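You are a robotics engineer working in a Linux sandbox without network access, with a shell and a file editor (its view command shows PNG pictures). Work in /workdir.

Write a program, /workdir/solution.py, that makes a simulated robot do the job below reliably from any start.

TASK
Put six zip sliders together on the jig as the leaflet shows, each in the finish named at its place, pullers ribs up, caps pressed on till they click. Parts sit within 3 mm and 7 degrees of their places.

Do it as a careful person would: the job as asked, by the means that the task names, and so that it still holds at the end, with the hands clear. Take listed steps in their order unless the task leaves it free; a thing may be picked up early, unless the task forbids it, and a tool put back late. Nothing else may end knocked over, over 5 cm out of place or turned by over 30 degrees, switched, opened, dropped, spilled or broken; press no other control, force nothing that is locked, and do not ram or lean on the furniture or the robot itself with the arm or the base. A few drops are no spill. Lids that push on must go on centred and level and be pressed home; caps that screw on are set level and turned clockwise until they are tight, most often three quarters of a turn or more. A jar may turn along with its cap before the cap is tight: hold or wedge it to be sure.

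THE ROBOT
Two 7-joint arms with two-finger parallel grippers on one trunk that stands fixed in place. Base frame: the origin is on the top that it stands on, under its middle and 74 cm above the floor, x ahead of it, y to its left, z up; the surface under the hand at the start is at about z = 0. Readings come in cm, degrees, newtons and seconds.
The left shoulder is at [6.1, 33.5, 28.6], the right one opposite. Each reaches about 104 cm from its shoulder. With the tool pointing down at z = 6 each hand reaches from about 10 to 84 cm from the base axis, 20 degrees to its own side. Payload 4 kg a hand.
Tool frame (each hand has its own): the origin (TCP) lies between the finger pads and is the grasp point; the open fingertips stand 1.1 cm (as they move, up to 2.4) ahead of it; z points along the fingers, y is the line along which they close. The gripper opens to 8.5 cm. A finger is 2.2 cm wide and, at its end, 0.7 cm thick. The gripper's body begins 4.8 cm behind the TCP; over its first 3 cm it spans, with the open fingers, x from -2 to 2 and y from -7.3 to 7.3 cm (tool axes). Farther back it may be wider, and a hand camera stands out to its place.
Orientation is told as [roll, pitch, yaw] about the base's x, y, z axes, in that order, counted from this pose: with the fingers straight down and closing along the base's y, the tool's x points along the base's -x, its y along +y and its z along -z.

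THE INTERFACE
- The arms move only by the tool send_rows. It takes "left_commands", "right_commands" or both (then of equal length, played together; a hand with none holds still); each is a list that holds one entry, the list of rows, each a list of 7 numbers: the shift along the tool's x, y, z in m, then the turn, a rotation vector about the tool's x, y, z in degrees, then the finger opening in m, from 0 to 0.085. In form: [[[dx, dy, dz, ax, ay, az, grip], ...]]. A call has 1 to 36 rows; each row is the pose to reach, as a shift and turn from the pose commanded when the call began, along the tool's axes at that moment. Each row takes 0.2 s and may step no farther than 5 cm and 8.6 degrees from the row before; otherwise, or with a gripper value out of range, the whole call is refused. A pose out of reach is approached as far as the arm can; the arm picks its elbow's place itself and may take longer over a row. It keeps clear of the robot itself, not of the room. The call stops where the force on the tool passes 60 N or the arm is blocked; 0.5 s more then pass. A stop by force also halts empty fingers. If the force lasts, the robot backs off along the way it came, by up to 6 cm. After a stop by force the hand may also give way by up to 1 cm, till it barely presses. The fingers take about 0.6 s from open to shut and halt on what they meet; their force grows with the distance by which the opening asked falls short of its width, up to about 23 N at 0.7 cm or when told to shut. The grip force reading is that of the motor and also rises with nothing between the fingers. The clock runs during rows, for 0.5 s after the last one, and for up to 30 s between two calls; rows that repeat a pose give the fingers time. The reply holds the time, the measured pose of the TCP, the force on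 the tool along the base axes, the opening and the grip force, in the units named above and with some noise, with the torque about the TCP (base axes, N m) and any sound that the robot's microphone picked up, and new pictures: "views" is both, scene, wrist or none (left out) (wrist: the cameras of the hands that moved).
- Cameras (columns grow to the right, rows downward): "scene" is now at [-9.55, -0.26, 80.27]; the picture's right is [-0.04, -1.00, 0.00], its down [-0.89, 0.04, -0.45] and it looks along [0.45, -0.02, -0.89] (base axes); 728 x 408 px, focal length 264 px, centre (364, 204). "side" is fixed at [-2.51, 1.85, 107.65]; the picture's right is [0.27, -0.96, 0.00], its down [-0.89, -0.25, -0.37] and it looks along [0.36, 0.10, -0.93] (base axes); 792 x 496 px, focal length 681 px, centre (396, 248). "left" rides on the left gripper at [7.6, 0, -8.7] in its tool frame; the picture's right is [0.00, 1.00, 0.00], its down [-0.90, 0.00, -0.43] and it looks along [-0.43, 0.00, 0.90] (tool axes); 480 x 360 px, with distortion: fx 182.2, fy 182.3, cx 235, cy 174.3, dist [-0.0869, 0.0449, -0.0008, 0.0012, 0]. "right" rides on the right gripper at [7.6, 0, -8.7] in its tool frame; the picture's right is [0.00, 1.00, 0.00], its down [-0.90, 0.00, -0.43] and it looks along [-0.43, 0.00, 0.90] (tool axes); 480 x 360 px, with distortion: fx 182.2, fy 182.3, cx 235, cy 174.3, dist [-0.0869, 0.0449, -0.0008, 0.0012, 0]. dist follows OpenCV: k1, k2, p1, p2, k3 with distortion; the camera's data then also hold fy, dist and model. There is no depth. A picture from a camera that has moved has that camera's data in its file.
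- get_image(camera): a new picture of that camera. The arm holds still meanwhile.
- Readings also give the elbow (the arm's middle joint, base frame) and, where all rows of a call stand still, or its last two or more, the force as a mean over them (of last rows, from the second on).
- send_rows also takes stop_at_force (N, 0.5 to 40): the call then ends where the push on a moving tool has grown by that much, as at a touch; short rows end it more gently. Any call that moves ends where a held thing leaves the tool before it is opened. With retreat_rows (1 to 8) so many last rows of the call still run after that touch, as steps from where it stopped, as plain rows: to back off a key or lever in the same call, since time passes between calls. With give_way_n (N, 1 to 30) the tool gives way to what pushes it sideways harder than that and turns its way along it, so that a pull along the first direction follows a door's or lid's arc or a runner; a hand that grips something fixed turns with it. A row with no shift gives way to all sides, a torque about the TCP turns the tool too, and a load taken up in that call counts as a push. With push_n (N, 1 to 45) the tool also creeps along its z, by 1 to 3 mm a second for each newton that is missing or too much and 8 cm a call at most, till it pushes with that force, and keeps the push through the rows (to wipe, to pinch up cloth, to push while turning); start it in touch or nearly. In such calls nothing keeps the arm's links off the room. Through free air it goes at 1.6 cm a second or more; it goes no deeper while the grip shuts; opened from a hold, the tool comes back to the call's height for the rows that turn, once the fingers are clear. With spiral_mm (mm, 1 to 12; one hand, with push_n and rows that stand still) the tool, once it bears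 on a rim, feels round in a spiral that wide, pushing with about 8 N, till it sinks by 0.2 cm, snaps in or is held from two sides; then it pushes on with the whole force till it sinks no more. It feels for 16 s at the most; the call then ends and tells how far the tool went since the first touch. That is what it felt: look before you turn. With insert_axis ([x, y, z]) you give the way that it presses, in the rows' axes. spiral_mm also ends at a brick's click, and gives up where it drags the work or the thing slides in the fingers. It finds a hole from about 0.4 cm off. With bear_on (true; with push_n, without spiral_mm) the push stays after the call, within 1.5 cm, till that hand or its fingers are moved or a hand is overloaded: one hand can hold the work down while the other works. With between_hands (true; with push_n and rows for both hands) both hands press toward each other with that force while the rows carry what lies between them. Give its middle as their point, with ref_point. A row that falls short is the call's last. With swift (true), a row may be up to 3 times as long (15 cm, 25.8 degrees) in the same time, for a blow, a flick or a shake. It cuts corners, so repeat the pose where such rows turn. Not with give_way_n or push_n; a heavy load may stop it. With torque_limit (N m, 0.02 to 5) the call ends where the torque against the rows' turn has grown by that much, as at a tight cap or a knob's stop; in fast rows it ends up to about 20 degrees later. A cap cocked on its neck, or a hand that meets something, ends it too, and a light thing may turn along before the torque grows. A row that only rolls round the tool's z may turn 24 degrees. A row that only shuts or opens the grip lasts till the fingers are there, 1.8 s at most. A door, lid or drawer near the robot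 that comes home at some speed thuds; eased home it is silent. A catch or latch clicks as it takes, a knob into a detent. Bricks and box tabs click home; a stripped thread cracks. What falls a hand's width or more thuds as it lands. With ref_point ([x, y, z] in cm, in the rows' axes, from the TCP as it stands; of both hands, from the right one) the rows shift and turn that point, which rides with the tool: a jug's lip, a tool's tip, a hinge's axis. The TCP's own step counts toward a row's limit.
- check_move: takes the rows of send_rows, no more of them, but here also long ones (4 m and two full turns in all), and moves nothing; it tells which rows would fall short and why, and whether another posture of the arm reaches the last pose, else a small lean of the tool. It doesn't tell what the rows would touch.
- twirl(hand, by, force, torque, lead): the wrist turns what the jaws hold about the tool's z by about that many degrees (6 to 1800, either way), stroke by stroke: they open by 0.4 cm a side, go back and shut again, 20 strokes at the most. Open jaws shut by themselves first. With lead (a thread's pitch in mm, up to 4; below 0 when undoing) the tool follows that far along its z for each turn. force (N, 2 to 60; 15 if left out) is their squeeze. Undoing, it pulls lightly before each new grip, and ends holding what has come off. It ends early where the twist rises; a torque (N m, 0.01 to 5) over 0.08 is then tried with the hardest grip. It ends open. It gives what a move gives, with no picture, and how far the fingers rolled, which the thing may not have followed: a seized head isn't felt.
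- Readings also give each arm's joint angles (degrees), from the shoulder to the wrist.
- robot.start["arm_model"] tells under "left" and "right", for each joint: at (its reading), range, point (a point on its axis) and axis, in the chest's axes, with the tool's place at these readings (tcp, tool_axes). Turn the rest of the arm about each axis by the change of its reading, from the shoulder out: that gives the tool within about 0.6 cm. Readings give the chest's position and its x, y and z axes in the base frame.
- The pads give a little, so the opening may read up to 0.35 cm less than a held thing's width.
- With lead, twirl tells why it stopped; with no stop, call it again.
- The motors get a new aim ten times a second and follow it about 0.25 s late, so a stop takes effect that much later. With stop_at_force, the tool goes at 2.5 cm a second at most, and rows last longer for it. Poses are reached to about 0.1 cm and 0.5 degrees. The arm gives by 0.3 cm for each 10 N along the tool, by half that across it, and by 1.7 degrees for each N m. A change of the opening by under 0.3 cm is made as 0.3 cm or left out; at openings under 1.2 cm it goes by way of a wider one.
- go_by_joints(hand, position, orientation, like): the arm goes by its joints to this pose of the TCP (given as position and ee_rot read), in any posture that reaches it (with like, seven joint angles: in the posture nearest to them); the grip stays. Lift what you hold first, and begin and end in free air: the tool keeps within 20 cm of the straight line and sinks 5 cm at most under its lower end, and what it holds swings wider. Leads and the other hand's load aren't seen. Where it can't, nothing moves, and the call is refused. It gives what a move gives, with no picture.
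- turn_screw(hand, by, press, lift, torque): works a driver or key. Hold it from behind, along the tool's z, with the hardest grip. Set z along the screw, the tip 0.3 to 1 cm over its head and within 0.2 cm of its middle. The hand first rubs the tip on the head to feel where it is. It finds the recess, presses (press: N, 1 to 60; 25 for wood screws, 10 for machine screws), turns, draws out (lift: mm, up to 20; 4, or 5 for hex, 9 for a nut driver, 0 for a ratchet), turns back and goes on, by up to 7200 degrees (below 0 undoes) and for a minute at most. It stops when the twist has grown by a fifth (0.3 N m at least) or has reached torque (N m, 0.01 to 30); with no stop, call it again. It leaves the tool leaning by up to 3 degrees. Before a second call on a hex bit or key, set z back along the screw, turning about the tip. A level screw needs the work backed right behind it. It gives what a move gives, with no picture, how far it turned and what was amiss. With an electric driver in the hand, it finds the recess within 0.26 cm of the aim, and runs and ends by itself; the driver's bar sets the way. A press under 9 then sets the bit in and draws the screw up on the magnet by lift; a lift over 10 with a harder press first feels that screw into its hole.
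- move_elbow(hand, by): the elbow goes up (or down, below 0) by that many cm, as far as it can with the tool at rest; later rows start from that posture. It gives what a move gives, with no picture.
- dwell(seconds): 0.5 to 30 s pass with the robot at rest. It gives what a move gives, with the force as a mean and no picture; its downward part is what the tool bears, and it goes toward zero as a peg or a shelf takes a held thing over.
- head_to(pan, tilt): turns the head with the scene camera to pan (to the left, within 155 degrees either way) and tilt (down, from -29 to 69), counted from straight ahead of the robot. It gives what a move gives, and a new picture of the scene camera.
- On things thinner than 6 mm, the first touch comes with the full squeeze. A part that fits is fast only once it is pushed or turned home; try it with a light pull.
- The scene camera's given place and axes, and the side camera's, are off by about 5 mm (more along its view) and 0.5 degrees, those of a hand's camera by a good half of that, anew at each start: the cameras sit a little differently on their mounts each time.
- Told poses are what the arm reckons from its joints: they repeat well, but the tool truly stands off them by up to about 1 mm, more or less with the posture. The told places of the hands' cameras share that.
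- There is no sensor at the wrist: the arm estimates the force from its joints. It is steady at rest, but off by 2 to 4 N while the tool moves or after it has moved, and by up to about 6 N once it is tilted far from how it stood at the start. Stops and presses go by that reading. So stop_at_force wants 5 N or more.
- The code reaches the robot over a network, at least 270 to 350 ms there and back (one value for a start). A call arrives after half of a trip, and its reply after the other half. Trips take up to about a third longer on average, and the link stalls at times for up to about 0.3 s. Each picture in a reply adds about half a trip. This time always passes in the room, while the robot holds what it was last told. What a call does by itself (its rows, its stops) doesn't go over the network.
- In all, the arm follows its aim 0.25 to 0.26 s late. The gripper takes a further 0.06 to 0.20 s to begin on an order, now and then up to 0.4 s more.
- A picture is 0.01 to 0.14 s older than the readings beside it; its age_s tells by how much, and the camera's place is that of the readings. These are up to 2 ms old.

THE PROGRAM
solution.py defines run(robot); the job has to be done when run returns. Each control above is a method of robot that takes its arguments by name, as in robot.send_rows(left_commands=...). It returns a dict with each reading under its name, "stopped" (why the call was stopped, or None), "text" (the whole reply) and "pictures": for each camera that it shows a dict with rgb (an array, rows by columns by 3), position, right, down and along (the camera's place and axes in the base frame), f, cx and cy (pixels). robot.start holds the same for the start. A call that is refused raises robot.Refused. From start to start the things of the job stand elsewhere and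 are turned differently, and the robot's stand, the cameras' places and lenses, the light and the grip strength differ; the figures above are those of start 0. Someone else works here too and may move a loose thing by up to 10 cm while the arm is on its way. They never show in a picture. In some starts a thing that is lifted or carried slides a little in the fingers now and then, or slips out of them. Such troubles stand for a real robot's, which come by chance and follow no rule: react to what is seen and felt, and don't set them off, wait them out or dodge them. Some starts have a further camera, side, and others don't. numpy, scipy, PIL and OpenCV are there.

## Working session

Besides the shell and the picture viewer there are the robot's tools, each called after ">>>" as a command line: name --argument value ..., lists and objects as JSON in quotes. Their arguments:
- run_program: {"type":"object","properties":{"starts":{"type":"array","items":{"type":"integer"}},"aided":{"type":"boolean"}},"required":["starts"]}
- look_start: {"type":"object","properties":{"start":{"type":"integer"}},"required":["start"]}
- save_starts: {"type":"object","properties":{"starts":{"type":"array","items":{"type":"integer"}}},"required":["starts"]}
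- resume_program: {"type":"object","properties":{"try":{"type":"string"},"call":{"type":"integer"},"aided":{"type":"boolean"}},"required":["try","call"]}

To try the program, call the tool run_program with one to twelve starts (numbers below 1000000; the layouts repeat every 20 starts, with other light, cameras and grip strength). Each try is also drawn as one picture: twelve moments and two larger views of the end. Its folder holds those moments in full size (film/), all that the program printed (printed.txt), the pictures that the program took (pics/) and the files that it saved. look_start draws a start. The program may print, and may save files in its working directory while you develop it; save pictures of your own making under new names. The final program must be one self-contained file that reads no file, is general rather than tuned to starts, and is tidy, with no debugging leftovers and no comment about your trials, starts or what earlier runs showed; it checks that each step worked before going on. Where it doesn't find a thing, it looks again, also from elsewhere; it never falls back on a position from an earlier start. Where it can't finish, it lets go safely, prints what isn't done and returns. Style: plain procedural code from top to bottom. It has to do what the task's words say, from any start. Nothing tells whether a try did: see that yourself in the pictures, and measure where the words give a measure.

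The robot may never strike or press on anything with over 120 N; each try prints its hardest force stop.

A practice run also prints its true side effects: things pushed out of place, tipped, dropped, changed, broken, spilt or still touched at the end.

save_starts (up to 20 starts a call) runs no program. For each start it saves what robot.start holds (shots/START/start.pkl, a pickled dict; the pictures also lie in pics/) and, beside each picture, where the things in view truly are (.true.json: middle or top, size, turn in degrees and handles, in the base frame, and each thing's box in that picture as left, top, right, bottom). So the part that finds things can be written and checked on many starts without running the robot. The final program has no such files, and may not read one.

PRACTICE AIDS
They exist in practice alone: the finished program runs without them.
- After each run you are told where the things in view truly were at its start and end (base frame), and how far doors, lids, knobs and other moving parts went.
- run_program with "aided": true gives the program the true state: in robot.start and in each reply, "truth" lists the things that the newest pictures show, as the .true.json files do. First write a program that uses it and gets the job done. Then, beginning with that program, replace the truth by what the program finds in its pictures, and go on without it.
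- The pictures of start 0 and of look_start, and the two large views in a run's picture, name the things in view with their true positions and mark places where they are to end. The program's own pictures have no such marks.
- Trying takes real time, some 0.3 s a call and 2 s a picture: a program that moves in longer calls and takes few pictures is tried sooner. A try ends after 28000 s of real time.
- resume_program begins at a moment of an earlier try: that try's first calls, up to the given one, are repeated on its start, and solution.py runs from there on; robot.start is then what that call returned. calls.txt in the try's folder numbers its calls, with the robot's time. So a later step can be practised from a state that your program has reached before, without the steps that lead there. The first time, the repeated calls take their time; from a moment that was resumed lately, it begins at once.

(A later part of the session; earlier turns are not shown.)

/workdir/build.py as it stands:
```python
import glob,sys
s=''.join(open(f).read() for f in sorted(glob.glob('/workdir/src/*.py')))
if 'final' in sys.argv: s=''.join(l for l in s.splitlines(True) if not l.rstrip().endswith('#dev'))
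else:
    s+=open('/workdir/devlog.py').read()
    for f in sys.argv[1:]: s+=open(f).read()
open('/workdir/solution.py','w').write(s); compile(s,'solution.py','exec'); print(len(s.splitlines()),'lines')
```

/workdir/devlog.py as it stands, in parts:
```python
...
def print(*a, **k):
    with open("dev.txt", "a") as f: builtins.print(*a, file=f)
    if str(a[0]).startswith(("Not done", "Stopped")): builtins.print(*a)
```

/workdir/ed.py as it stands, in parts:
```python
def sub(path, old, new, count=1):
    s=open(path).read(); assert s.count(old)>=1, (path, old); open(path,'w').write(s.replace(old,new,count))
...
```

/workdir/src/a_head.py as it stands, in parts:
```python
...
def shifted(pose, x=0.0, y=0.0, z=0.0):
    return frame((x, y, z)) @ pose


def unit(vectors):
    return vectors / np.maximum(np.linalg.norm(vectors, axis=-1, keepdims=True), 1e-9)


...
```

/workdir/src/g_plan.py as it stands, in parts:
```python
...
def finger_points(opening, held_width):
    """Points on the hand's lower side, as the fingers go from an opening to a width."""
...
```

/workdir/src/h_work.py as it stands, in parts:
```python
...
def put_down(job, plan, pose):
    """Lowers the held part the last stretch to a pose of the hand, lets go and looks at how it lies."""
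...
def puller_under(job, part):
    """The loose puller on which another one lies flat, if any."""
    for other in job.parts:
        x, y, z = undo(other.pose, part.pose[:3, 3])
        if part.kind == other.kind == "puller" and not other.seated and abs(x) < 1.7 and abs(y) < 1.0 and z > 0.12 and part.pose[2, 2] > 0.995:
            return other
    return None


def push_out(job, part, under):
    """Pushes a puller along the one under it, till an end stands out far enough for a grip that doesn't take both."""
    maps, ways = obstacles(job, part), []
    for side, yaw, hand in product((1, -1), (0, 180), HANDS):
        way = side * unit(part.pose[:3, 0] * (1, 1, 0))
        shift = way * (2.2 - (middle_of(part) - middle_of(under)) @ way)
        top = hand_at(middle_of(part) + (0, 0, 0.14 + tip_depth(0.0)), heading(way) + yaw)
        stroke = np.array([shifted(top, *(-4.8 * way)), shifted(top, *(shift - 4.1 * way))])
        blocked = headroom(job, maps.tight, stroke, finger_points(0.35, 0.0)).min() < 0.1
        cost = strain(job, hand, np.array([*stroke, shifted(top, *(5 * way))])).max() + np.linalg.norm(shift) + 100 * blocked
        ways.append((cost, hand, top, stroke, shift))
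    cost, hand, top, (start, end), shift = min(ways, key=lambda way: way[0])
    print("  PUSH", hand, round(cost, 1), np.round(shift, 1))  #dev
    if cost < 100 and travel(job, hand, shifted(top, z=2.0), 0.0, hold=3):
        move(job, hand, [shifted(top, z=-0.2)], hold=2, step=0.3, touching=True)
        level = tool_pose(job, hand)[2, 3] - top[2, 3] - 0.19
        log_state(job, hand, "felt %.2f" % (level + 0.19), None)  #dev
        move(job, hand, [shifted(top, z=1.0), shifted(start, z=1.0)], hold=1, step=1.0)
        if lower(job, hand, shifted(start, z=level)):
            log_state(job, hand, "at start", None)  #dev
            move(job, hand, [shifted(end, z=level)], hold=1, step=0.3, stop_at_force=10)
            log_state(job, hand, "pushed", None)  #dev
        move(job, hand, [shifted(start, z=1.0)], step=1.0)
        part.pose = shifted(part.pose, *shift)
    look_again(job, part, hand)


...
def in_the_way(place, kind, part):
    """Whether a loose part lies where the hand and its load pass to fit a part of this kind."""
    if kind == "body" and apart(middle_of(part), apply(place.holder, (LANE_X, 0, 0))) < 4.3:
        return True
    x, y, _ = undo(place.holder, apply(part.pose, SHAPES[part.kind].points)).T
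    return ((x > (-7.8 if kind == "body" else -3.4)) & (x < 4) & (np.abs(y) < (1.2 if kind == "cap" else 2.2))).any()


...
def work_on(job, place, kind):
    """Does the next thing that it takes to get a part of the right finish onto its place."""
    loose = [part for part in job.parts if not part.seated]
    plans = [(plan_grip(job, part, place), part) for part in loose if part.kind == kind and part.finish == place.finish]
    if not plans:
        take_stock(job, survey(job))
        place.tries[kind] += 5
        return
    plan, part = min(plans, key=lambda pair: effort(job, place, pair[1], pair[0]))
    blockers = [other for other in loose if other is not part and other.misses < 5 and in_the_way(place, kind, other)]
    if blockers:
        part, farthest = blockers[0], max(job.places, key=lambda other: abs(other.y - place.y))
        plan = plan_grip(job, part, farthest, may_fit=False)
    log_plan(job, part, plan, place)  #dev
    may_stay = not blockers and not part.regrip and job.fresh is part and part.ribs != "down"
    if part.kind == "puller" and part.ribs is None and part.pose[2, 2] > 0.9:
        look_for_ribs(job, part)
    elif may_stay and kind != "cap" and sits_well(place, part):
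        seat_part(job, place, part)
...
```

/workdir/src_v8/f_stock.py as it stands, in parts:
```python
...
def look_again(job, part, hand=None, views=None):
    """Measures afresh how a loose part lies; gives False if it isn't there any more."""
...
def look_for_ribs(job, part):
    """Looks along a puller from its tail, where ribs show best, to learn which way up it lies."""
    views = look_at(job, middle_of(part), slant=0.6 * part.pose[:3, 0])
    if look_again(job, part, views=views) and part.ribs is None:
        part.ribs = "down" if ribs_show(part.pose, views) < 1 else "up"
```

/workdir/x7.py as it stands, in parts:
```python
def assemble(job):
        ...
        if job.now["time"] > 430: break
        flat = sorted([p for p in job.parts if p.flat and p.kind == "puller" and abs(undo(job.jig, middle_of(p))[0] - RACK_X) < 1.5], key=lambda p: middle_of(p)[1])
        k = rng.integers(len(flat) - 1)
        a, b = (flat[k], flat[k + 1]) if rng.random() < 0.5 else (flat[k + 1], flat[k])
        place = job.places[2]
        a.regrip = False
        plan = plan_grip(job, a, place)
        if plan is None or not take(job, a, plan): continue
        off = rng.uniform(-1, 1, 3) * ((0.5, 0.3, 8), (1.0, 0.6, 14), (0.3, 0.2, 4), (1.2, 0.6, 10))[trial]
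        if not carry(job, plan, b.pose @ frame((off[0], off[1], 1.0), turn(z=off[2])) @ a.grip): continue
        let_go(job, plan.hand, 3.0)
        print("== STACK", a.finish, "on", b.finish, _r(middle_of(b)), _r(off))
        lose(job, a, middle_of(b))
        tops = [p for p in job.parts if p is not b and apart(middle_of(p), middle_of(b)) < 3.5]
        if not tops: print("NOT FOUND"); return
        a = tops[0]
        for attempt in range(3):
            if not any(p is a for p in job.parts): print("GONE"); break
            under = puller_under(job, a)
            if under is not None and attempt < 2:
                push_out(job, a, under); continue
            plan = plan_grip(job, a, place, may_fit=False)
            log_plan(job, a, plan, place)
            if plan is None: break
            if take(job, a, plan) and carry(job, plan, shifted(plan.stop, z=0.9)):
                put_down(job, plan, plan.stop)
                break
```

```bash
cd /workdir && cat src/a_head.py src/f_stock.py src/z_run.py
```

```text
"""Puts six zip sliders together on the jig, in the order that the leaflet shows.

Lengths are in cm and angles in degrees. A pose is a 4 x 4 matrix in the base frame.
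The jig's frame lies on its plate, at the holders' stops, with x along the holders.
The board's frame is where the jig's was at first; the plate can slide on the board.
A part's frame lies on its underside, with x the way it points on the jig.
"""
import math
from contextlib import suppress
from itertools import permutations, product
from types import SimpleNamespace

import cv2
import numpy as np
from scipy import ndimage
from scipy.spatial.transform import Rotation

HANDS = ("left", "right")
DOWN = np.diag([-1.0, 1.0, -1.0])
CAMERA_AT = np.array([7.6, 0.0, -8.7])
CAMERA_AXES = np.array([[0.0, 1.0, 0.0], [-0.9031, 0.0, -0.4294], [-0.4294, 0.0, 0.9031]]).T

BOARD_TOP, RAIL_TOP, PLATE_TOP = 0.9, 1.8, 1.9
BOARD = (-11.75, 17.2, -32.95, 32.95)
PLATE = (-8.95, 4.35, -17.05, 17.05)
RAILS = [(x - 0.28, x + 0.28, -14.9, 14.9) for x in (10.45, 13.85)]
HOLDER_YS = 5.6 * (2.5 - np.arange(6))
KINDS = ("body", "puller", "cap")
SEAT = {"body": (-1.75, 0.0, 0.0), "puller": (0.875, 0.0, 1.1), "cap": (-1.99, 0.0, 1.1)}
LABEL_X, LANE_X, RACK_X, WALL_Y = -8.05, -5.6, 11.9, -66.5
CELL = 0.05
TIME_ALLOWED = 3600


# ---------------------------------------------------------------- geometry

def frame(position=(0, 0, 0), axes=np.eye(3)):
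    pose = np.eye(4)
    pose[:3, :3], pose[:3, 3] = axes, position
    return pose


def turn(x=0.0, y=0.0, z=0.0):
    return Rotation.from_rotvec([x, y, z], degrees=True).as_matrix()


def apply(pose, points):
    return np.asarray(points, float) @ pose[:3, :3].T + pose[:3, 3]


def undo(pose, points):
    return (np.asarray(points, float) - pose[:3, 3]) @ pose[:3, :3]


def apply_all(poses, points):
    return poses[:, None, :3, 3] + points @ poses[:, :3, :3].transpose(0, 2, 1)


def shifted(pose, x=0.0, y=0.0, z=0.0):
    return frame((x, y, z)) @ pose


def unit(vectors):
    return vectors / np.maximum(np.linalg.norm(vectors, axis=-1, keepdims=True), 1e-9)


def wrap(angle):
    return (angle + 180.0) % 360.0 - 180.0


def heading(vector):
    return np.degrees(np.arctan2(vector[1], vector[0]))


def angle_between(a, b):
    return np.degrees(np.arccos(np.clip(np.dot(unit(np.asarray(a)), unit(np.asarray(b))), -1, 1)))


def apart(a, b):
    """Distance between two points, seen from above."""
    return np.hypot(a[0] - b[0], a[1] - b[1])


def box_corners(xs, ys, zs):
    return np.array(list(product(xs, ys, zs)), float)


# ---------------------------------------------------------------- shapes

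def rect(x0, x1, y0, y1):
    return np.array([(x0, y0), (x1, y0), (x1, y1), (x0, y1)], float)


def mirrored(half):
    half = np.array(half, float)
    return np.vstack([half * (1, -1), half[::-1]])


def along_line(a, b, spacing):
    count = max(1, round(np.linalg.norm(b - a) / spacing))
    return a + (np.arange(count)[:, None] + 0.5) / count * (b - a)


def inside(shape, points):
    cells = ((points - shape.low) / CELL).astype(int)
    return shape.filled.take(np.ravel_multi_index(tuple(np.moveaxis(cells, -1, 0)), shape.filled.shape, mode="clip"))


def solid(slabs, spacing=0.2):
    """A shape made of slabs (bottom, top, outline, holes...): its voxels and points along its edges."""
    blocks = [np.array([(x, y, z) for x, y in outline for z in (z0, z1)]) for z0, z1, outline, *_ in slabs]
    corners = np.vstack(blocks)
    low, high = corners.min(0), corners.max(0)
    shape = SimpleNamespace(low=low - 4 * CELL, middle=(low + high) / 2, size=high - low, blocks=blocks)
    shape.filled = np.zeros(np.ceil(shape.size / CELL + 8).astype(int), bool)
    edges = []
    for z0, z1, *rings in slabs:
        layer = np.zeros(4 * np.array(shape.filled.shape[:2]), np.uint8)
        cv2.fillPoly(layer, [np.round((ring - shape.low[:2])[:, ::-1] / CELL * 4).astype(np.int32) for ring in rings], 1)
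        first, last = np.round((np.array([z0, z1]) - shape.low[2]) / CELL).astype(int)
        shape.filled[layer[2::4, 2::4] > 0, first:last] = True
        for ring in rings:
            for before, a, b in zip(np.roll(ring, 1, 0), ring, np.roll(ring, -1, 0)):
                edges += [(np.append(a, z), np.append(b, z)) for z in (z0, z1)]
                if angle_between(a - before, b - a) > 60:
                    edges.append((np.append(a, z0), np.append(a, z1)))
    points, tangents = [], []
    for a, b in edges:
        line, tangent = along_line(a, b, spacing), unit(b - a)
        across = np.array([1.0, 0, 0]) if tangent[2] else np.cross(tangent, (0, 0, 1))
        around = [0.06 * (i * across + j * np.cross(tangent, across)) for i, j in product((-1, 1), repeat=2)]
        real = inside(shape, line[:, None] + around).sum(1) % 2 == 1
        points += list(line[real])
        tangents += [(b - a) / len(line)] * real.sum()
    shape.points, shape.tangents = np.array(points), np.array(tangents)
    return shape


def holder_slabs(y):
    return [(0.33, 0.77, rect(-2.25, 0.0, y - 0.6, y + 0.6)), (0.0, 0.77, rect(0.0, 2.2, y - 0.74, y + 0.74)),
            (0.0, 1.1, rect(2.2, 3.6, y - 1.2, y + 1.2)),
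            (1.1, 1.55, rect(2.2, 3.6, y - 1.2, y - 1.0)), (1.1, 1.55, rect(2.2, 3.6, y + 1.0, y + 1.2))]


BODY_OUTLINE = mirrored([(-1.7, 0.68), (-1.3, 1.04), (-0.9, 1.17), (-0.5, 1.12), (-0.1, 1.0), (0.3, 0.87), (1.7, 0.86)])
PULLER_OUTLINE = mirrored([(-3.0, 0.85), (2.4, 0.85), (2.75, 0.77), (3.0, 0.46)])
PULLER_WINDOW = rect(-2.73, -1.6, -0.595, 0.595)
CAP_OUTLINE = rect(-1.0, 1.0, -0.41, 0.41)
SHAPES = {
    "body": solid([(0.0, 0.27, BODY_OUTLINE), (0.84, 1.1, BODY_OUTLINE), (0.27, 0.84, rect(-1.62, -0.7, -0.31, 0.31)),
                   (0.27, 0.84, rect(0.31, 1.7, 0.72, 0.86)), (0.27, 0.84, rect(0.31, 1.7, -0.86, -0.72)),
                   (1.1, 1.6, rect(-1.08, -0.56, -0.245, 0.245)), (1.1, 1.6, rect(0.085, 0.605, -0.245, 0.245))]),
    "puller": solid([(0.0, 0.28, PULLER_OUTLINE, PULLER_WINDOW, rect(2.33, 2.56, -0.34, 0.34))]),
    "cap": solid([(0.65, 0.8, CAP_OUTLINE), (0.41, 0.65, CAP_OUTLINE, rect(-0.86, 0.86, -0.27, 0.27))]
                 + [(0.0, 0.41, rect(*xs, *ys)) for xs in ((-1.0, -0.31), (0.31, 1.0)) for ys in ((-0.41, -0.27), (0.27, 0.41))]
                 + [(0.0, 0.41, rect(*xs, -0.3, 0.3)) for xs in ((-1.0, -0.86), (0.86, 1.0))], 0.15),
}
HOLDERS = solid([slab for y in (-5.6, 0, 5.6) for slab in holder_slabs(y)], 0.25)
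JIG = solid([(-1.0, 0.0, rect(*PLATE))] + [slab for y in HOLDER_YS for slab in holder_slabs(y)], 0.35)


def tip_depth(opening):
    """How far the fingertips stand ahead of the TCP."""
    return np.sqrt(5.7 ** 2 - (opening / 2 - 0.63) ** 2) - 3.285


def wire(paths, spacing):
    """A shape that is only lines, and hides nothing."""
    lines = [along_line(a, b, spacing) for path in map(np.array, paths) for a, b in zip(path, path[1:])]
    return SimpleNamespace(points=np.vstack(lines), tangents=np.vstack([np.gradient(line, axis=0) for line in lines]),
                           middle=np.zeros(3), low=np.zeros(3), filled=np.zeros((1, 1, 1), bool))


OPEN_PADS = wire([np.array(path) * (1, side, 1) for side in (1, -1) for path in (
    [(-1.09, 4.26, -1.4), (-1.09, 4.26, 1.08), (0.85, 4.26, 1.08), (0.85, 5.07, 1.08), (0.85, 5.07, 0.4)],
    [(0.85, 4.56, 1.08), (0.85, 4.56, -2.41), (0.85, 5.07, -2.41)])], 0.15)
LEAFLET = wire([[(23.3, -21, 5.7), (19.2, -21, -1.2), (19.2, 21, -1.2), (23.3, 21, 5.7)]], 0.4)


# ---------------------------------------------------------------- keeping track of the parts

def missing(job):
    """The kinds and finishes of which too few parts are known."""
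    finishes = [place.finish for place in job.places]
    return {(kind, finish) for kind in KINDS for finish in finishes
            if sum(part.kind == kind and part.finish == finish for part in job.parts) < finishes.count(finish)}


def from_known_parts(job, spot):
    return min([apart(apply(part.pose, SHAPES[part.kind].points).T, spot).min() for part in job.parts], default=9.0)


def add_part(job, found, hand):
    """Notes a part that was found; if it is at all doubtful, only one that is missing and hasn't proved false before."""
    likely = (found.kind, found.finish) in missing(job) and all(apart(middle_of(found), spot) > 0.8 for spot in job.false)
    if (likely or found.trust > 1.25) and not overlaps(job, found, None):
        job.parts.append(SimpleNamespace(kind=found.kind, finish=found.finish, pose=found.pose, flat=found.flat, trust=found.trust,
                                         ribs="up" if found.ribs >= 1 else None, hand=hand, seated=False, confirmed=False,
                                         regrip=False, failures=0, misses=0, stops=[]))


def examine(job, spots, margin, looks):
    """Looks closely at spots that lie a margin off the known parts, till no part is missing; gives the doubtful finds."""
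    def open_question(spot):
        return missing(job) and from_known_parts(job, spot) >= margin and job.now["time"] < TIME_ALLOWED

    doubts = []
    for _ in range(looks):
        spots = list(filter(open_question, spots))
        if not spots:
            break
        views, again = look_at(job, spots[0]), []
        for spot in filter(open_question, [spot for spot in spots if apart(spot, spots[0]) < 4.5]):
            kinds = [kind for kind in KINDS if any(kind == other for other, _ in missing(job))
                     and (kind != "puller" or margin < 0.5 or abs(undo(job.jig, spot)[1]) < 18)]
            found = identify(job, spot, views, kinds)
            if found and found.trust < 1.6 and apart(middle_of(found), spot) > 0.8:
                found = max(found, identify(job, middle_of(found), views, kinds) or found, key=lambda found: found.score)
            log_found(job, "examine", spot, found)  #dev
            job.examined.append(spot)
            if found and found.trust >= 1:
                add_part(job, found, job.look.hand)
            elif found:
                doubts.append(found)
                if apart(middle_of(found), spots[0]) > 2.5:
                    again.append(middle_of(found))
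        spots = again + [spot for spot in spots if apart(spot, spots[0]) >= 4.5]
    return doubts


def take_stock(job, views, doubts=()):
    """Looks for the missing parts: at the plainest spots in these views, then at faint ones and on the jig, where they
    don't stand out. Each round prefers spots that weren't examined yet, and takes more doubtful finds as its last resort."""
    spots = find_spots(job, views)
    plain = sorted((spot for strength, spot in spots if strength > 0.012), key=lambda spot: -spot[1])
    doubts = [*doubts, *examine(job, plain, 0.9, 30)]
    if job.rounds:
        spots += [(0.006, spot) for spot in apply(job.jig, box_corners((LABEL_X, -2.5, 0.3, 3.1), np.arange(-16.8, 16.9, 2.8), [0]))]
    spots.sort(key=lambda spot: -spot[0] * 0.3 ** sum(apart(spot[1], other) < 1 for other in job.examined))
    doubts += examine(job, [spot for _, spot in spots], 0.35, 12 if job.rounds else 6)
    for found in sorted(doubts, key=lambda found: -found.trust):
        if found.trust > 0.85 - 0.1 * job.rounds:
            add_part(job, found, None)
    job.rounds += 1


def lose(job, part, spot):
    """Gives up a part's known pose and looks for it: around a spot, then everywhere."""
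    job.parts = [other for other in job.parts if other is not part]
    print("lost", part.finish, part.kind, np.round(spot, 1).tolist())  #dev
    if not missing(job):
        return
    spots = [(strength * (1.2 - apart(near, spot) / 13), near) for strength, near in find_spots(job, look_at(job, spot, height=22))]
    doubts = examine(job, [near for strength, near in sorted(spots, key=lambda pair: -pair[0]) if strength > 0.005], 0.45, 3)
    doubts += examine(job, [spot + (x, y, 0) for x, y in [(0, 0), *2.6 * COMPASS]], 0.0, 1)
    if missing(job):
        take_stock(job, survey(job), doubts)


def update(job, part, found):
    part.pose, part.flat, part.trust, part.ribs = found.pose, found.flat, found.trust, "up" if found.ribs >= 1 else None
    part.finish = found.finish if found.trust >= 1.3 else part.finish
    part.hand, job.fresh = job.look.hand, part


def look_again(job, part, hand=None, views=None):
    """Measures afresh how a loose part lies; gives False if it isn't there any more."""
    views = views or look_at(job, middle_of(part), hand)
    found = identify(job, middle_of(part), views, [part.kind], part)
    log_found(job, "again", middle_of(part), found)  #dev
    if not found or (found.finish != part.finish and found.trust < 1.3):
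        lose(job, part, middle_of(part))
        return False
    update(job, part, found)
    return True


def look_for_ribs(job, part):
    """Looks along a puller from its tail, where ribs show best, to learn which way up it lies."""
    views = look_at(job, middle_of(part), slant=0.6 * part.pose[:3, 0])
    if look_again(job, part, views=views) and part.ribs is None:
        part.ribs = "down" if ribs_show(part.pose, views) < 1 else "up"


# ---------------------------------------------------------------- the job

def begin(robot):
    job = SimpleNamespace(robot=robot, now=robot.start, jig=None, board=None, leaflet=None, held=None, fresh=None, look=None,
                          parts=[], places=[], false=[], examined=[], failed_grips=[], rounds=0, clicked=False,
                          arm=robot.start["arm_model"], chest=robot.start["chest position"], wall=WALL_Y + 8.5,
                          aim={}, opening={}, shoulder={}, roll_sign={}, mount={}, lens={})
    for hand in HANDS:
        arm = job.arm[hand]
        job.aim[hand], job.opening[hand] = tool_pose(job, hand), 8.5
        job.shoulder[hand] = np.add(arm["point"][1], job.chest)
        job.roll_sign[hand] = -np.sign(np.dot(arm["axis"][6], arm["tool_axes"][2]))
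    return job


def get_bearings(job):
    """Calibrates the hands' cameras, finds the jig and reads its labels; gives the views taken, or None."""
    for hand in HANDS:
        move(job, hand, [shifted(job.aim[hand], z=3)])
        park(job, hand)
    views = []
    for hand in HANDS:
        shots = []
        for pose in survey_poses(job, hand):
            travel(job, hand, pose, hold=3)
            move(job, hand, views="wrist")
            log_picture(job, hand)  #dev
            shots.append((job.now["pictures"][hand], tool_pose(job, hand)))
        job.mount[hand] = find_mount([picture for picture, _ in shots[:4]])
        job.lens[hand] = make_view(shots[0][0], np.eye(4), job.mount[hand], 8.5)
        views += [make_view(picture, tool, job.mount[hand], 8.5) for picture, tool in shots]
    job.jig = find_jig(views)
    if job.jig is None:
        views += survey(job)
        job.jig = find_jig(views)
    if job.jig is None:
        return None
    job.board, job.leaflet, job.wall = job.jig, find_leaflet(job.jig, views), job.jig[1, 3] + WALL_Y
    note_supports(job)
    for ys in (HOLDER_YS[:3], HOLDER_YS[3:]):
        hand = HANDS[int(apply(job.jig, (0, ys[1], 0))[1] > 0)]
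        close = [photograph(job, hand, job.jig @ hand_at((-9, ys[1] + y, 8), 180)) for y in (2.5, -2.5)]
        for y in ys:
            finish, lead = read_label(job.jig, close, y)
            if lead < 0.15:
                closer = look_at(job, apply(job.jig, (LABEL_X, y, 0)))
                finish, lead = max([(finish, lead), *(read_label(job.jig, [view], y) for view in closer)], key=lambda reading: reading[1])
            job.places.append(SimpleNamespace(y=y, holder=job.jig @ frame((0, y, 0)), finish=finish, parts={},
                                              tries=dict.fromkeys(KINDS, 0), cap_failures=0, hand=None))
    return views


def assemble(job):
    views = get_bearings(job)
    if views is None:
        return
    take_stock(job, views)
    log_stock(job)  #dev
    steps = [(places, kind) for places in (job.places[:1], job.places[1:]) for kind in KINDS]
    while job.now["time"] < TIME_ALLOWED:
        todo = [(number, place, kind) for number, (places, kind) in enumerate(steps) for place in places
                if len(place.parts) == KINDS.index(kind) and place.tries[kind] < MOST_TRIES]
        if not todo:
            return
        _, place, kind = min(todo, key=lambda step: (step[0], step[1].tries[step[2]] // TRIES_IN_A_ROW))
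        place.tries[kind], job.clicked = place.tries[kind] + 1, False
        work_on(job, place, kind)


def withdraw(job):
    """Puts down whatever is still held, and takes both hands clear."""
    for hand in HANDS:
        if job.held is not None and job.opening[hand] == 0 and width(job, hand) > 0.2:
            move(job, hand, [shifted(job.aim[hand], z=-held_pose(job, hand)[2, 3])], step=0.5, stop_at_force=6)
            let_go(job, hand, width(job, hand) + 1.0)
    for hand in HANDS:
        park(job, hand)


def run(robot):
    job = begin(robot)
    try:
        assemble(job)
    except Exception as trouble:
        print("Stopped early:", repr(trouble))
        __import__("traceback").print_exc(file=__import__("sys").stdout)  #dev
    log_dump(job)  #dev
    withdraw(job)
    if not job.places:
        print("Not done: the jig wasn't found.")
    for number, place in enumerate(job.places, 1):
        for kind in KINDS:
            if kind not in place.parts:
                print(f"Not done: the {place.finish} {kind} at place {number} from the left.")
```

```bash
cd /workdir && cat ed.py && python - <<'E'
from ed import *
sub(H,'''    """The loose puller on which another one lies flat, if any."""''','''    """The loose puller on which another one lies so squarely that a grip would take both, if any."""''')
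sub(H,'abs(x) < 1.7 and abs(y) < 1.0 and z > 0.12','abs(x) < 0.9 and abs(y) < 1.0 and z > 0.12')
sub(H,'''    """Pushes a puller along the one under it, till an end stands out far enough for a grip that doesn't take both."""''',
'''    """Pushes a puller along the one under it, till an end stands out; the lower one may follow for half of the way."""''')
sub(H,'finger_points(0.35, 0.0)).min() < 0.1\n        cost = strain','finger_points(0.35, 0.0)).min() < 0\n        cost = strain')
sub(H,'''        part.pose = shifted(part.pose, *shift)
    look_again''','''        part.pose, under.pose = shifted(part.pose, *shift), shifted(under.pose, *(1.15 * unit(shift)))
    part.failures += 1
    look_again''')
sub(H,'''if other is not part and other.misses < 5 and in_the_way(place, kind, other)]''',
'''if other is not part and other.misses < 5
                and (in_the_way(place, kind, other) or puller_under(job, other) is part)]''')
sub(H,'''        look_for_ribs(job, part)
    elif may_stay and kind != "cap"''','''        look_for_ribs(job, part)
    elif puller_under(job, part) and part.failures < 4:
        push_out(job, part, puller_under(job, part))
    elif may_stay and kind != "cap"''')
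E
python - <<'E'
s=open('/workdir/x7.py').read()
s=s.replace("off = rng.uniform(-1, 1, 3) * ((0.5, 0.3, 8), (1.0, 0.6, 14), (0.3, 0.2, 4), (1.2, 0.6, 10))[trial]","off = rng.uniform(-1, 1, 3) * ((0.5, 0.3, 8), (1.0, 0.4, 10), (0.3, 0.2, 4), (1.2, 0.6, 10))[trial]")
s=s.replace("""                put_down(job, plan, plan.stop)
                break
""","""                put_down(job, plan, plan.stop)
                print("-- lower one:")
                if any(p is b for p in job.parts): look_again(job, b)
                break
""")
s=s.replace("> 430","> 400")
open('/workdir/x7.py','w').write(s)
E
python build.py x7.py
```

```text
def sub(path, old, new, count=1):
    s=open(path).read(); assert s.count(old)>=1, (path, old); open(path,'w').write(s.replace(old,new,count))
def cut(path, start, end=None):
    s=open(path).read(); i=s.index(start); j=s.index(end,i) if end else len(s); return s[i:j]
def swap(path, start, end, new): sub(path, cut(path,start,end), new)
A,B,C,D,E,F,G,H,Z=['/workdir/src/'+f+'.py' for f in 'a_head b_see c_find d_parts e_move f_stock g_plan h_work z_run'.split()]
1996 lines
```

>>> run_program --starts '[0,1,2,5,8,10]'

```text
start 0: the program ran to its end; ended at 491 s after 154 calls; force stops 0; side effects: none; picture: runs/041_start0/film.png
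truly, at the start (base frame, cm): gold slider body middle [51.5, 31.7, 1.3], turned 59.0 degrees; gold slider puller middle [44.5, 11.2, 1.9], turned -93.0 degrees; black slider body middle [31.9, 42.3, 0.8], turned 123.0 degrees; black slider puller middle [44.5, -9.6, 1.9], turned -92.0 degrees; silver slider body middle [45.3, 35.2, 1.7], turned -96.0 degrees; silver slider puller middle [44.5, 16.6, 1.9], turned -88.0 degrees; black slider body middle [44.9, 27.1, 1.7], turned -39.0 degrees; black slider puller middle [44.5, 6.1, 1.9], turned -89.0 degrees; silver slider body middle [22.2, 34.7, 1.7], turned 118.0 degrees; silver slider puller middle [44.5, -4.2, 1.9], turned -87.0 degrees; gold slider body middle [39.6, 41.1, 0.8], turned -130.0 degrees; gold slider puller middle [44.5, 0.9, 1.9], turned -91.0 degrees; gold slider cap middle [43.6, -21.4, 1.3], turned -47.0 degrees; black slider cap middle [25.3, -28.1, 1.3], turned -160.0 degrees; silver slider cap middle [41.8, -30.6, 0.4], turned 96.0 degrees; black slider cap middle [39.8, -22.0, 1.3], turned -3.0 degrees
truly, at the end (base frame, cm): gold slider body middle [51.5, 31.7, 1.3], turned 59.0 degrees; gold slider puller middle [43.9, 11.0, 1.9], turned -88.0 degrees; black slider body middle [31.9, 42.3, 0.8], turned 123.0 degrees; black slider puller middle [44.8, -4.0, 2.2], turned -75.0 degrees; silver slider body middle [45.3, 35.2, 1.7], turned -96.0 degrees; silver slider puller middle [44.3, 14.8, 1.9], turned -38.0 degrees; black slider body middle [44.9, 27.1, 1.7], turned -40.0 degrees; black slider puller middle [46.1, 1.6, 2.2], turned -102.0 degrees; silver slider body middle [22.2, 34.7, 1.7], turned 117.0 degrees; silver slider puller middle [44.4, -4.2, 1.9], turned -84.0 degrees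; gold slider body middle [39.6, 41.1, 0.8], turned -130.0 degrees; gold slider puller middle [45.4, 1.6, 1.9], turned -94.0 degrees; gold slider cap middle [43.6, -21.4, 1.3], turned -47.0 degrees; black slider cap middle [25.3, -28.1, 1.3], turned -160.0 degrees; silver slider cap middle [41.8, -30.6, 0.4], turned 96.0 degrees; black slider cap middle [39.8, -22.0, 1.3], turned -3.0 degrees
Not done: the gold puller at place 1 from the left.
Not done: the gold cap at place 1 from the left.
Not done: the black puller at place 2 from the left.
Not done: the black cap at place 2 from the left.
Not done: the silver puller at place 3 from the left.
Not done: the silver cap at place 3 from the left.
Not done: the black puller at place 4 from the left.
Not done: the black cap at place 4 from the left.
Not done: the silver puller at place 5 from the left.
Not done: the silver cap at place 5 from the left.
Not done: the gold puller at place 6 from the left.
Not done: the gold cap at place 6 from the left.

start 1: the program ran to its end; ended at 512 s after 149 calls; force stops 0; side effects: none; picture: runs/041_start1/film.png
truly, at the start (base frame, cm): gold slider body middle [18.6, 29.1, 1.7], turned 82.0 degrees; gold slider puller middle [39.5, 6.2, 1.9], turned -93.0 degrees; black slider body middle [29.0, 37.6, 0.8], turned -144.0 degrees; black slider puller middle [39.5, -14.6, 1.9], turned -92.0 degrees; silver slider body middle [22.3, 22.4, 1.7], turned -179.0 degrees; silver slider puller middle [39.5, 11.6, 1.9], turned -88.0 degrees; black slider body middle [38.4, 32.2, 1.5], turned 118.0 degrees; black slider puller middle [39.5, 1.1, 1.9], turned -89.0 degrees; silver slider body middle [26.6, 22.7, 1.7], turned 177.0 degrees; silver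 slider puller middle [39.5, -9.2, 1.9], turned -87.0 degrees; gold slider body middle [31.8, 28.5, 1.7], turned -105.0 degrees; gold slider puller middle [39.5, -4.1, 1.9], turned -91.0 degrees; gold slider cap middle [37.0, -24.1, 1.3], turned -83.0 degrees; black slider cap middle [15.0, -34.5, 0.4], turned -23.0 degrees; silver slider cap middle [30.1, -32.0, 1.3], turned 73.0 degrees; black slider cap middle [29.5, -24.1, 1.3], turned -79.0 degrees
truly, at the end (base frame, cm): gold slider body middle [18.6, 29.1, 1.7], turned 82.0 degrees; gold slider puller middle [40.6, 7.2, 1.9], turned -94.0 degrees; black slider body middle [29.0, 37.6, 0.8], turned -144.0 degrees; black slider puller middle [38.1, -14.7, 1.9], turned -93.0 degrees; silver slider body middle [22.3, 22.4, 1.7], turned -179.0 degrees; silver slider puller middle [39.5, 11.6, 1.9], turned -88.0 degrees; black slider body middle [38.4, 32.2, 1.5], turned 118.0 degrees; black slider puller middle [41.1, 6.4, 2.2], turned -95.0 degrees; silver slider body middle [26.6, 22.7, 1.7], turned 177.0 degrees; silver slider puller middle [35.2, -14.9, 1.6], turned -90.0 degrees; gold slider body middle [31.8, 28.5, 1.7], turned -105.0 degrees; gold slider puller middle [39.5, -4.1, 1.9], turned -91.0 degrees; gold slider cap middle [37.0, -24.1, 1.3], turned -83.0 degrees; black slider cap middle [15.0, -34.5, 0.4], turned -23.0 degrees; silver slider cap middle [30.1, -32.0, 1.3], turned 73.0 degrees; black slider cap middle [29.5, -24.1, 1.3], turned -79.0 degrees
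Not done: the gold puller at place 1 from the left.
Not done: the gold cap at place 1 from the left.
Not done: the black puller at place 2 from the left.
Not done: the black cap at place 2 from the left.
Not done: the silver puller at place 3 from the left.
Not done: the silver cap at place 3 from the left.
Not done: the black puller at place 4 from the left.
Not done: the black cap at place 4 from the left.
Not done: the silver puller at place 5 from the left.
Not done: the silver cap at place 5 from the left.
Not done: the gold puller at place 6 from the left.
Not done: the gold cap at place 6 from the left.

start 2: the program ran to its end; ended at 253 s after 76 calls; force stops 0; side effects: none; picture: runs/041_start2/film.png
truly, at the start (base frame, cm): gold slider body middle [25.2, 18.6, 1.7], turned -144.0 degrees; gold slider puller middle [44.5, 1.2, 1.9], turned -93.0 degrees; black slider body middle [35.2, 22.2, 1.7], turned 145.0 degrees; black slider puller middle [44.5, -19.6, 1.9], turned -92.0 degrees; silver slider body middle [46.0, 25.2, 1.7], turned 35.0 degrees; silver slider puller middle [44.5, 6.6, 1.9], turned -88.0 degrees; black slider body middle [46.2, 18.1, 1.7], turned 68.0 degrees; black slider puller middle [44.5, -3.8, 1.9], turned -89.0 degrees; silver slider body middle [23.2, 27.7, 0.8], turned -100.0 degrees; silver slider puller middle [44.5, -14.1, 1.9], turned -87.0 degrees; gold slider body middle [38.3, 31.9, 0.8], turned 143.0 degrees; gold slider puller middle [44.5, -9.1, 1.9], turned -91.0 degrees; gold slider cap middle [42.0, -29.1, 1.3], turned -83.0 degrees; black slider cap middle [24.1, -39.0, 1.3], turned -153.0 degrees; silver slider cap middle [37.9, -38.4, 1.3], turned -22.0 degrees; black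 slider cap middle [32.4, -32.2, 1.3], turned 52.0 degrees
truly, at the end (base frame, cm): gold slider body middle [25.2, 18.6, 1.7], turned -144.0 degrees; gold slider puller middle [44.5, 1.2, 1.9], turned -93.0 degrees; black slider body middle [35.2, 22.2, 1.7], turned 145.0 degrees; black slider puller middle [44.5, -19.6, 1.9], turned -92.0 degrees; silver slider body middle [46.0, 25.2, 1.7], turned 35.0 degrees; silver slider puller middle [44.5, 6.6, 1.9], turned -88.0 degrees; black slider body middle [46.2, 18.1, 1.7], turned 68.0 degrees; black slider puller middle [44.5, -3.8, 1.9], turned -89.0 degrees; silver slider body middle [23.2, 27.7, 0.8], turned -100.0 degrees; silver slider puller middle [44.5, -14.1, 1.9], turned -87.0 degrees; gold slider body middle [38.3, 31.9, 0.8], turned 143.0 degrees; gold slider puller middle [44.8, 1.4, 2.2], turned -92.0 degrees; gold slider cap middle [42.0, -29.1, 1.3], turned -83.0 degrees; black slider cap middle [24.1, -39.0, 1.3], turned -153.0 degrees; silver slider cap middle [37.9, -38.4, 1.3], turned -22.0 degrees; black slider cap middle [32.4, -32.2, 1.3], turned 52.0 degrees
Stopped early: RuntimeError('would search')
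Traceback (most recent call last):
  File "solution.py", line 1893, in run
    assemble(job)
    ~~~~~~~~^^^^^
  File "solution.py", line 1980, in assemble
    lose(job, a, middle_of(b))
    ~~~~^^^^^^^^^^^^^^^^^^^^^^
  File "solution.py", line 1074, in lose
    take_stock(job, survey(job), doubts)
    ~~~~~~~~~~^^^^^^^^^^^^^^^^^^^^^^^^^^
  File "solution.py", line 1957, in take_stock
    def take_stock(job, views, doubts=()): raise RuntimeError("would search")
                                           ^^^^^^^^^^^^^^^^^^^^^^^^^^^^^^^^^^
RuntimeError: would search
Not done: the gold puller at place 1 from the left.
Not done: the gold cap at place 1 from the left.
Not done: the black puller at place 2 from the left.
Not done: the black cap at place 2 from the left.
Not done: the silver puller at place 3 from the left.
Not done: the silver cap at place 3 from the left.
Not done: the black puller at place 4 from the left.
Not done: the black cap at place 4 from the left.
Not done: the silver puller at place 5 from the left.
Not done: the silver cap at place 5 from the left.
Not done: the gold puller at place 6 from the left.
Not done: the gold cap at place 6 from the left.

start 5: the program ran to its end; ended at 540 s after 171 calls; force stops 0; side effects: none; picture: runs/041_start5/film.png
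truly, at the start (base frame, cm): gold slider body middle [18.9, 29.2, 1.7], turned -162.0 degrees; gold slider puller middle [39.5, 16.2, 1.9], turned -93.0 degrees; black slider body middle [26.7, 47.0, 0.8], turned 1.0 degrees; black slider puller middle [39.5, -4.6, 1.9], turned -92.0 degrees; silver slider body middle [18.9, 43.1, 0.8], turned -73.0 degrees; silver slider puller middle [39.5, 21.6, 1.9], turned -88.0 degrees; black slider body middle [37.0, 31.1, 1.7], turned -92.0 degrees; black slider puller middle [39.5, 11.2, 1.9], turned -89.0 degrees; silver slider body middle [42.5, 38.3, 1.7], turned 4.0 degrees; silver slider puller middle [39.5, 0.9, 1.9], turned -87.0 degrees; gold slider body middle [34.4, 45.6, 0.8], turned 47.0 degrees; gold slider puller middle [39.5, 5.9, 1.9], turned -91.0 degrees; gold slider cap middle [32.6, -14.5, 1.3], turned 128.0 degrees; black slider cap middle [14.9, -24.9, 0.5], turned 14.0 degrees; silver slider cap middle [29.5, -20.3, 1.3], turned -93.0 degrees; black slider cap middle [26.9, -15.5, 1.3], turned 52.0 degrees
truly, at the end (base frame, cm): gold slider body middle [18.9, 29.2, 1.7], turned -162.0 degrees; gold slider puller middle [40.5, 16.7, 1.9], turned -93.0 degrees; black slider body middle [26.7, 47.0, 0.8], turned 1.0 degrees; black slider puller middle [39.5, -4.6, 1.9], turned -92.0 degrees; silver slider body middle [18.9, 43.1, 0.8], turned -73.0 degrees; silver slider puller middle [39.3, 21.6, 1.9], turned -88.0 degrees; black slider body middle [37.0, 31.1, 1.7], turned -92.0 degrees; black slider puller middle [40.1, 16.3, 2.2], turned -93.0 degrees; silver slider body middle [42.5, 38.3, 1.7], turned 4.0 degrees; silver slider puller middle [39.6, 0.7, 1.9], turned -91.0 degrees;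 gold slider body middle [34.4, 45.6, 0.8], turned 47.0 degrees; gold slider puller middle [38.4, 5.8, 2.0], turned -93.0 degrees; gold slider cap middle [32.6, -14.5, 1.3], turned 128.0 degrees; black slider cap middle [14.9, -24.9, 0.5], turned 14.0 degrees; silver slider cap middle [29.5, -20.3, 1.3], turned -93.0 degrees; black slider cap middle [26.9, -15.5, 1.3], turned 52.0 degrees
Not done: the gold puller at place 1 from the left.
Not done: the gold cap at place 1 from the left.
Not done: the black puller at place 2 from the left.
Not done: the black cap at place 2 from the left.
Not done: the silver puller at place 3 from the left.
Not done: the silver cap at place 3 from the left.
Not done: the black puller at place 4 from the left.
Not done: the black cap at place 4 from the left.
Not done: the silver puller at place 5 from the left.
Not done: the silver cap at place 5 from the left.
Not done: the gold puller at place 6 from the left.
Not done: the gold cap at place 6 from the left.

start 8: the program ran to its end; ended at 533 s after 161 calls; force stops 0; side effects: none; picture: runs/041_start8/film.png
truly, at the start (base frame, cm): gold slider body middle [40.1, 21.8, 1.7], turned -169.0 degrees; gold slider puller middle [39.5, 6.2, 1.9], turned -93.0 degrees; black slider body middle [29.7, 37.8, 0.8], turned -64.0 degrees; black slider puller middle [39.5, -14.6, 1.9], turned -92.0 degrees; silver slider body middle [37.0, 27.3, 1.7], turned -95.0 degrees; silver slider puller middle [39.5, 11.6, 1.9], turned -88.0 degrees; black slider body middle [16.8, 22.1, 1.7], turned -4.0 degrees; black slider puller middle [39.5, 1.2, 1.9], turned -89.0 degrees; silver slider body middle [24.0, 20.4, 1.7], turned 142.0 degrees; silver slider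 puller middle [39.5, -9.1, 1.9], turned -87.0 degrees; gold slider body middle [23.8, 37.6, 0.8], turned -3.0 degrees; gold slider puller middle [39.5, -4.1, 1.9], turned -91.0 degrees; gold slider cap middle [37.0, -24.1, 1.3], turned -83.0 degrees; black slider cap middle [19.2, -39.8, 0.4], turned -29.0 degrees; silver slider cap middle [32.2, -33.5, 1.3], turned -52.0 degrees; black slider cap middle [29.5, -24.1, 1.3], turned -79.0 degrees
truly, at the end (base frame, cm): gold slider body middle [40.1, 21.8, 1.7], turned -169.0 degrees; gold slider puller middle [37.9, 12.9, 2.0], turned -115.0 degrees; black slider body middle [29.7, 37.8, 0.8], turned -64.0 degrees; black slider puller middle [39.5, -14.6, 1.9], turned -92.0 degrees; silver slider body middle [37.0, 27.3, 1.7], turned -95.0 degrees; silver slider puller middle [39.0, 12.5, 2.2], turned -121.0 degrees; black slider body middle [16.8, 22.1, 1.7], turned -4.0 degrees; black slider puller middle [39.7, 1.1, 1.9], turned -90.0 degrees; silver slider body middle [24.0, 20.4, 1.7], turned 142.0 degrees; silver slider puller middle [39.5, -9.1, 1.9], turned -87.0 degrees; gold slider body middle [23.8, 37.6, 0.8], turned -3.0 degrees; gold slider puller middle [38.2, -4.1, 1.9], turned -92.0 degrees; gold slider cap middle [37.0, -24.1, 1.3], turned -83.0 degrees; black slider cap middle [19.2, -39.8, 0.4], turned -29.0 degrees; silver slider cap middle [32.2, -33.5, 1.3], turned -52.0 degrees; black slider cap middle [29.5, -24.1, 1.3], turned -79.0 degrees
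Stopped early: RuntimeError('would search')
Traceback (most recent call last):
  File "solution.py", line 1893, in run
    assemble(job)
    ~~~~~~~~^^^^^
  File "solution.py", line 1995, in assemble
    if any(p is b for p in job.parts): look_again(job, b)
                                       ~~~~~~~~~~^^^^^^^^
  File "solution.py", line 1089, in look_again
    lose(job, part, middle_of(part))
    ~~~~^^^^^^^^^^^^^^^^^^^^^^^^^^^^
  File "solution.py", line 1074, in lose
    take_stock(job, survey(job), doubts)
    ~~~~~~~~~~^^^^^^^^^^^^^^^^^^^^^^^^^^
  File "solution.py", line 1957, in take_stock
    def take_stock(job, views, doubts=()): raise RuntimeError("would search")
                                           ^^^^^^^^^^^^^^^^^^^^^^^^^^^^^^^^^^
RuntimeError: would search
Not done: the gold puller at place 1 from the left.
Not done: the gold cap at place 1 from the left.
Not done: the black puller at place 2 from the left.
Not done: the black cap at place 2 from the left.
Not done: the silver puller at place 3 from the left.
Not done: the silver cap at place 3 from the left.
Not done: the black puller at place 4 from the left.
Not done: the black cap at place 4 from the left.
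Not done: the silver puller at place 5 from the left.
Not done: the silver cap at place 5 from the left.
Not done: the gold puller at place 6 from the left.
Not done: the gold cap at place 6 from the left.

start 10: the program ran to its end; ended at 434 s after 147 calls; force stops 0; side effects: none; picture: runs/041_start10/film.png
truly, at the start (base frame, cm): gold slider body middle [20.9, 22.9, 0.8], turned -69.0 degrees; gold slider puller middle [44.5, -3.8, 1.9], turned -93.0 degrees; black slider body middle [31.6, 17.3, 1.7], turned -136.0 degrees; black slider puller middle [44.5, -24.6, 1.9], turned -92.0 degrees; silver slider body middle [34.4, 11.3, 1.7], turned -43.0 degrees; silver slider puller middle [44.5, 1.6, 1.9], turned -88.0 degrees; black slider body middle [43.1, 19.5, 1.7], turned -151.0 degrees; black slider puller middle [44.5, -8.9, 1.9], turned -89.0 degrees; silver slider body middle [49.0, 18.4, 1.7], turned 139.0 degrees; silver slider puller middle [44.5, -19.2, 1.9], turned -87.0 degrees; gold slider body middle [30.5, 26.1, 0.8], turned -57.0 degrees; gold slider puller middle [44.5, -14.1, 1.9], turned -91.0 degrees; gold slider cap middle [42.0, -34.1, 1.3], turned -83.0 degrees; black slider cap middle [21.5, -38.0, 1.3], turned -71.0 degrees; silver slider cap middle [32.4, -38.3, 1.3], turned -175.0 degrees; black slider cap middle [34.5, -34.1, 1.3], turned -79.0 degrees
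truly, at the end (base frame, cm): gold slider body middle [20.9, 22.9, 0.8], turned -69.0 degrees; gold slider puller middle [44.5, -3.8, 1.9], turned -93.0 degrees; black slider body middle [31.6, 17.3, 1.7], turned -136.0 degrees; black slider puller middle [44.5, -24.5, 1.9], turned -90.0 degrees; silver slider body middle [34.4, 11.3, 1.7], turned -42.0 degrees; silver slider puller middle [44.5, 1.6, 1.9], turned -88.0 degrees; black slider body middle [43.1, 19.5, 1.7], turned -151.0 degrees; black slider puller middle [44.5, -8.9, 1.9], turned -89.0 degrees; silver slider body middle [49.0, 18.4, 1.7], turned 139.0 degrees; silver slider puller middle [44.4, -19.2, 1.9], turned -90.0 degrees; gold slider body middle [30.5, 26.1, 0.8], turned -57.0 degrees; gold slider puller middle [44.5, -14.1, 1.9], turned -91.0 degrees; gold slider cap middle [42.0, -34.1, 1.3], turned -83.0 degrees; black slider cap middle [21.5, -38.0, 1.3], turned -71.0 degrees; silver slider cap middle [32.4, -38.3, 1.3], turned -175.0 degrees; black slider cap middle [34.5, -34.1, 1.3], turned -79.0 degrees
Not done: the gold puller at place 1 from the left.
Not done: the gold cap at place 1 from the left.
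Not done: the black puller at place 2 from the left.
Not done: the black cap at place 2 from the left.
Not done: the silver puller at place 3 from the left.
Not done: the silver cap at place 3 from the left.
Not done: the black puller at place 4 from the left.
Not done: the black cap at place 4 from the left.
Not done: the silver puller at place 5 from the left.
Not done: the silver cap at place 5 from the left.
Not done: the gold puller at place 6 from the left.
Not done: the gold cap at place 6 from the left.
```

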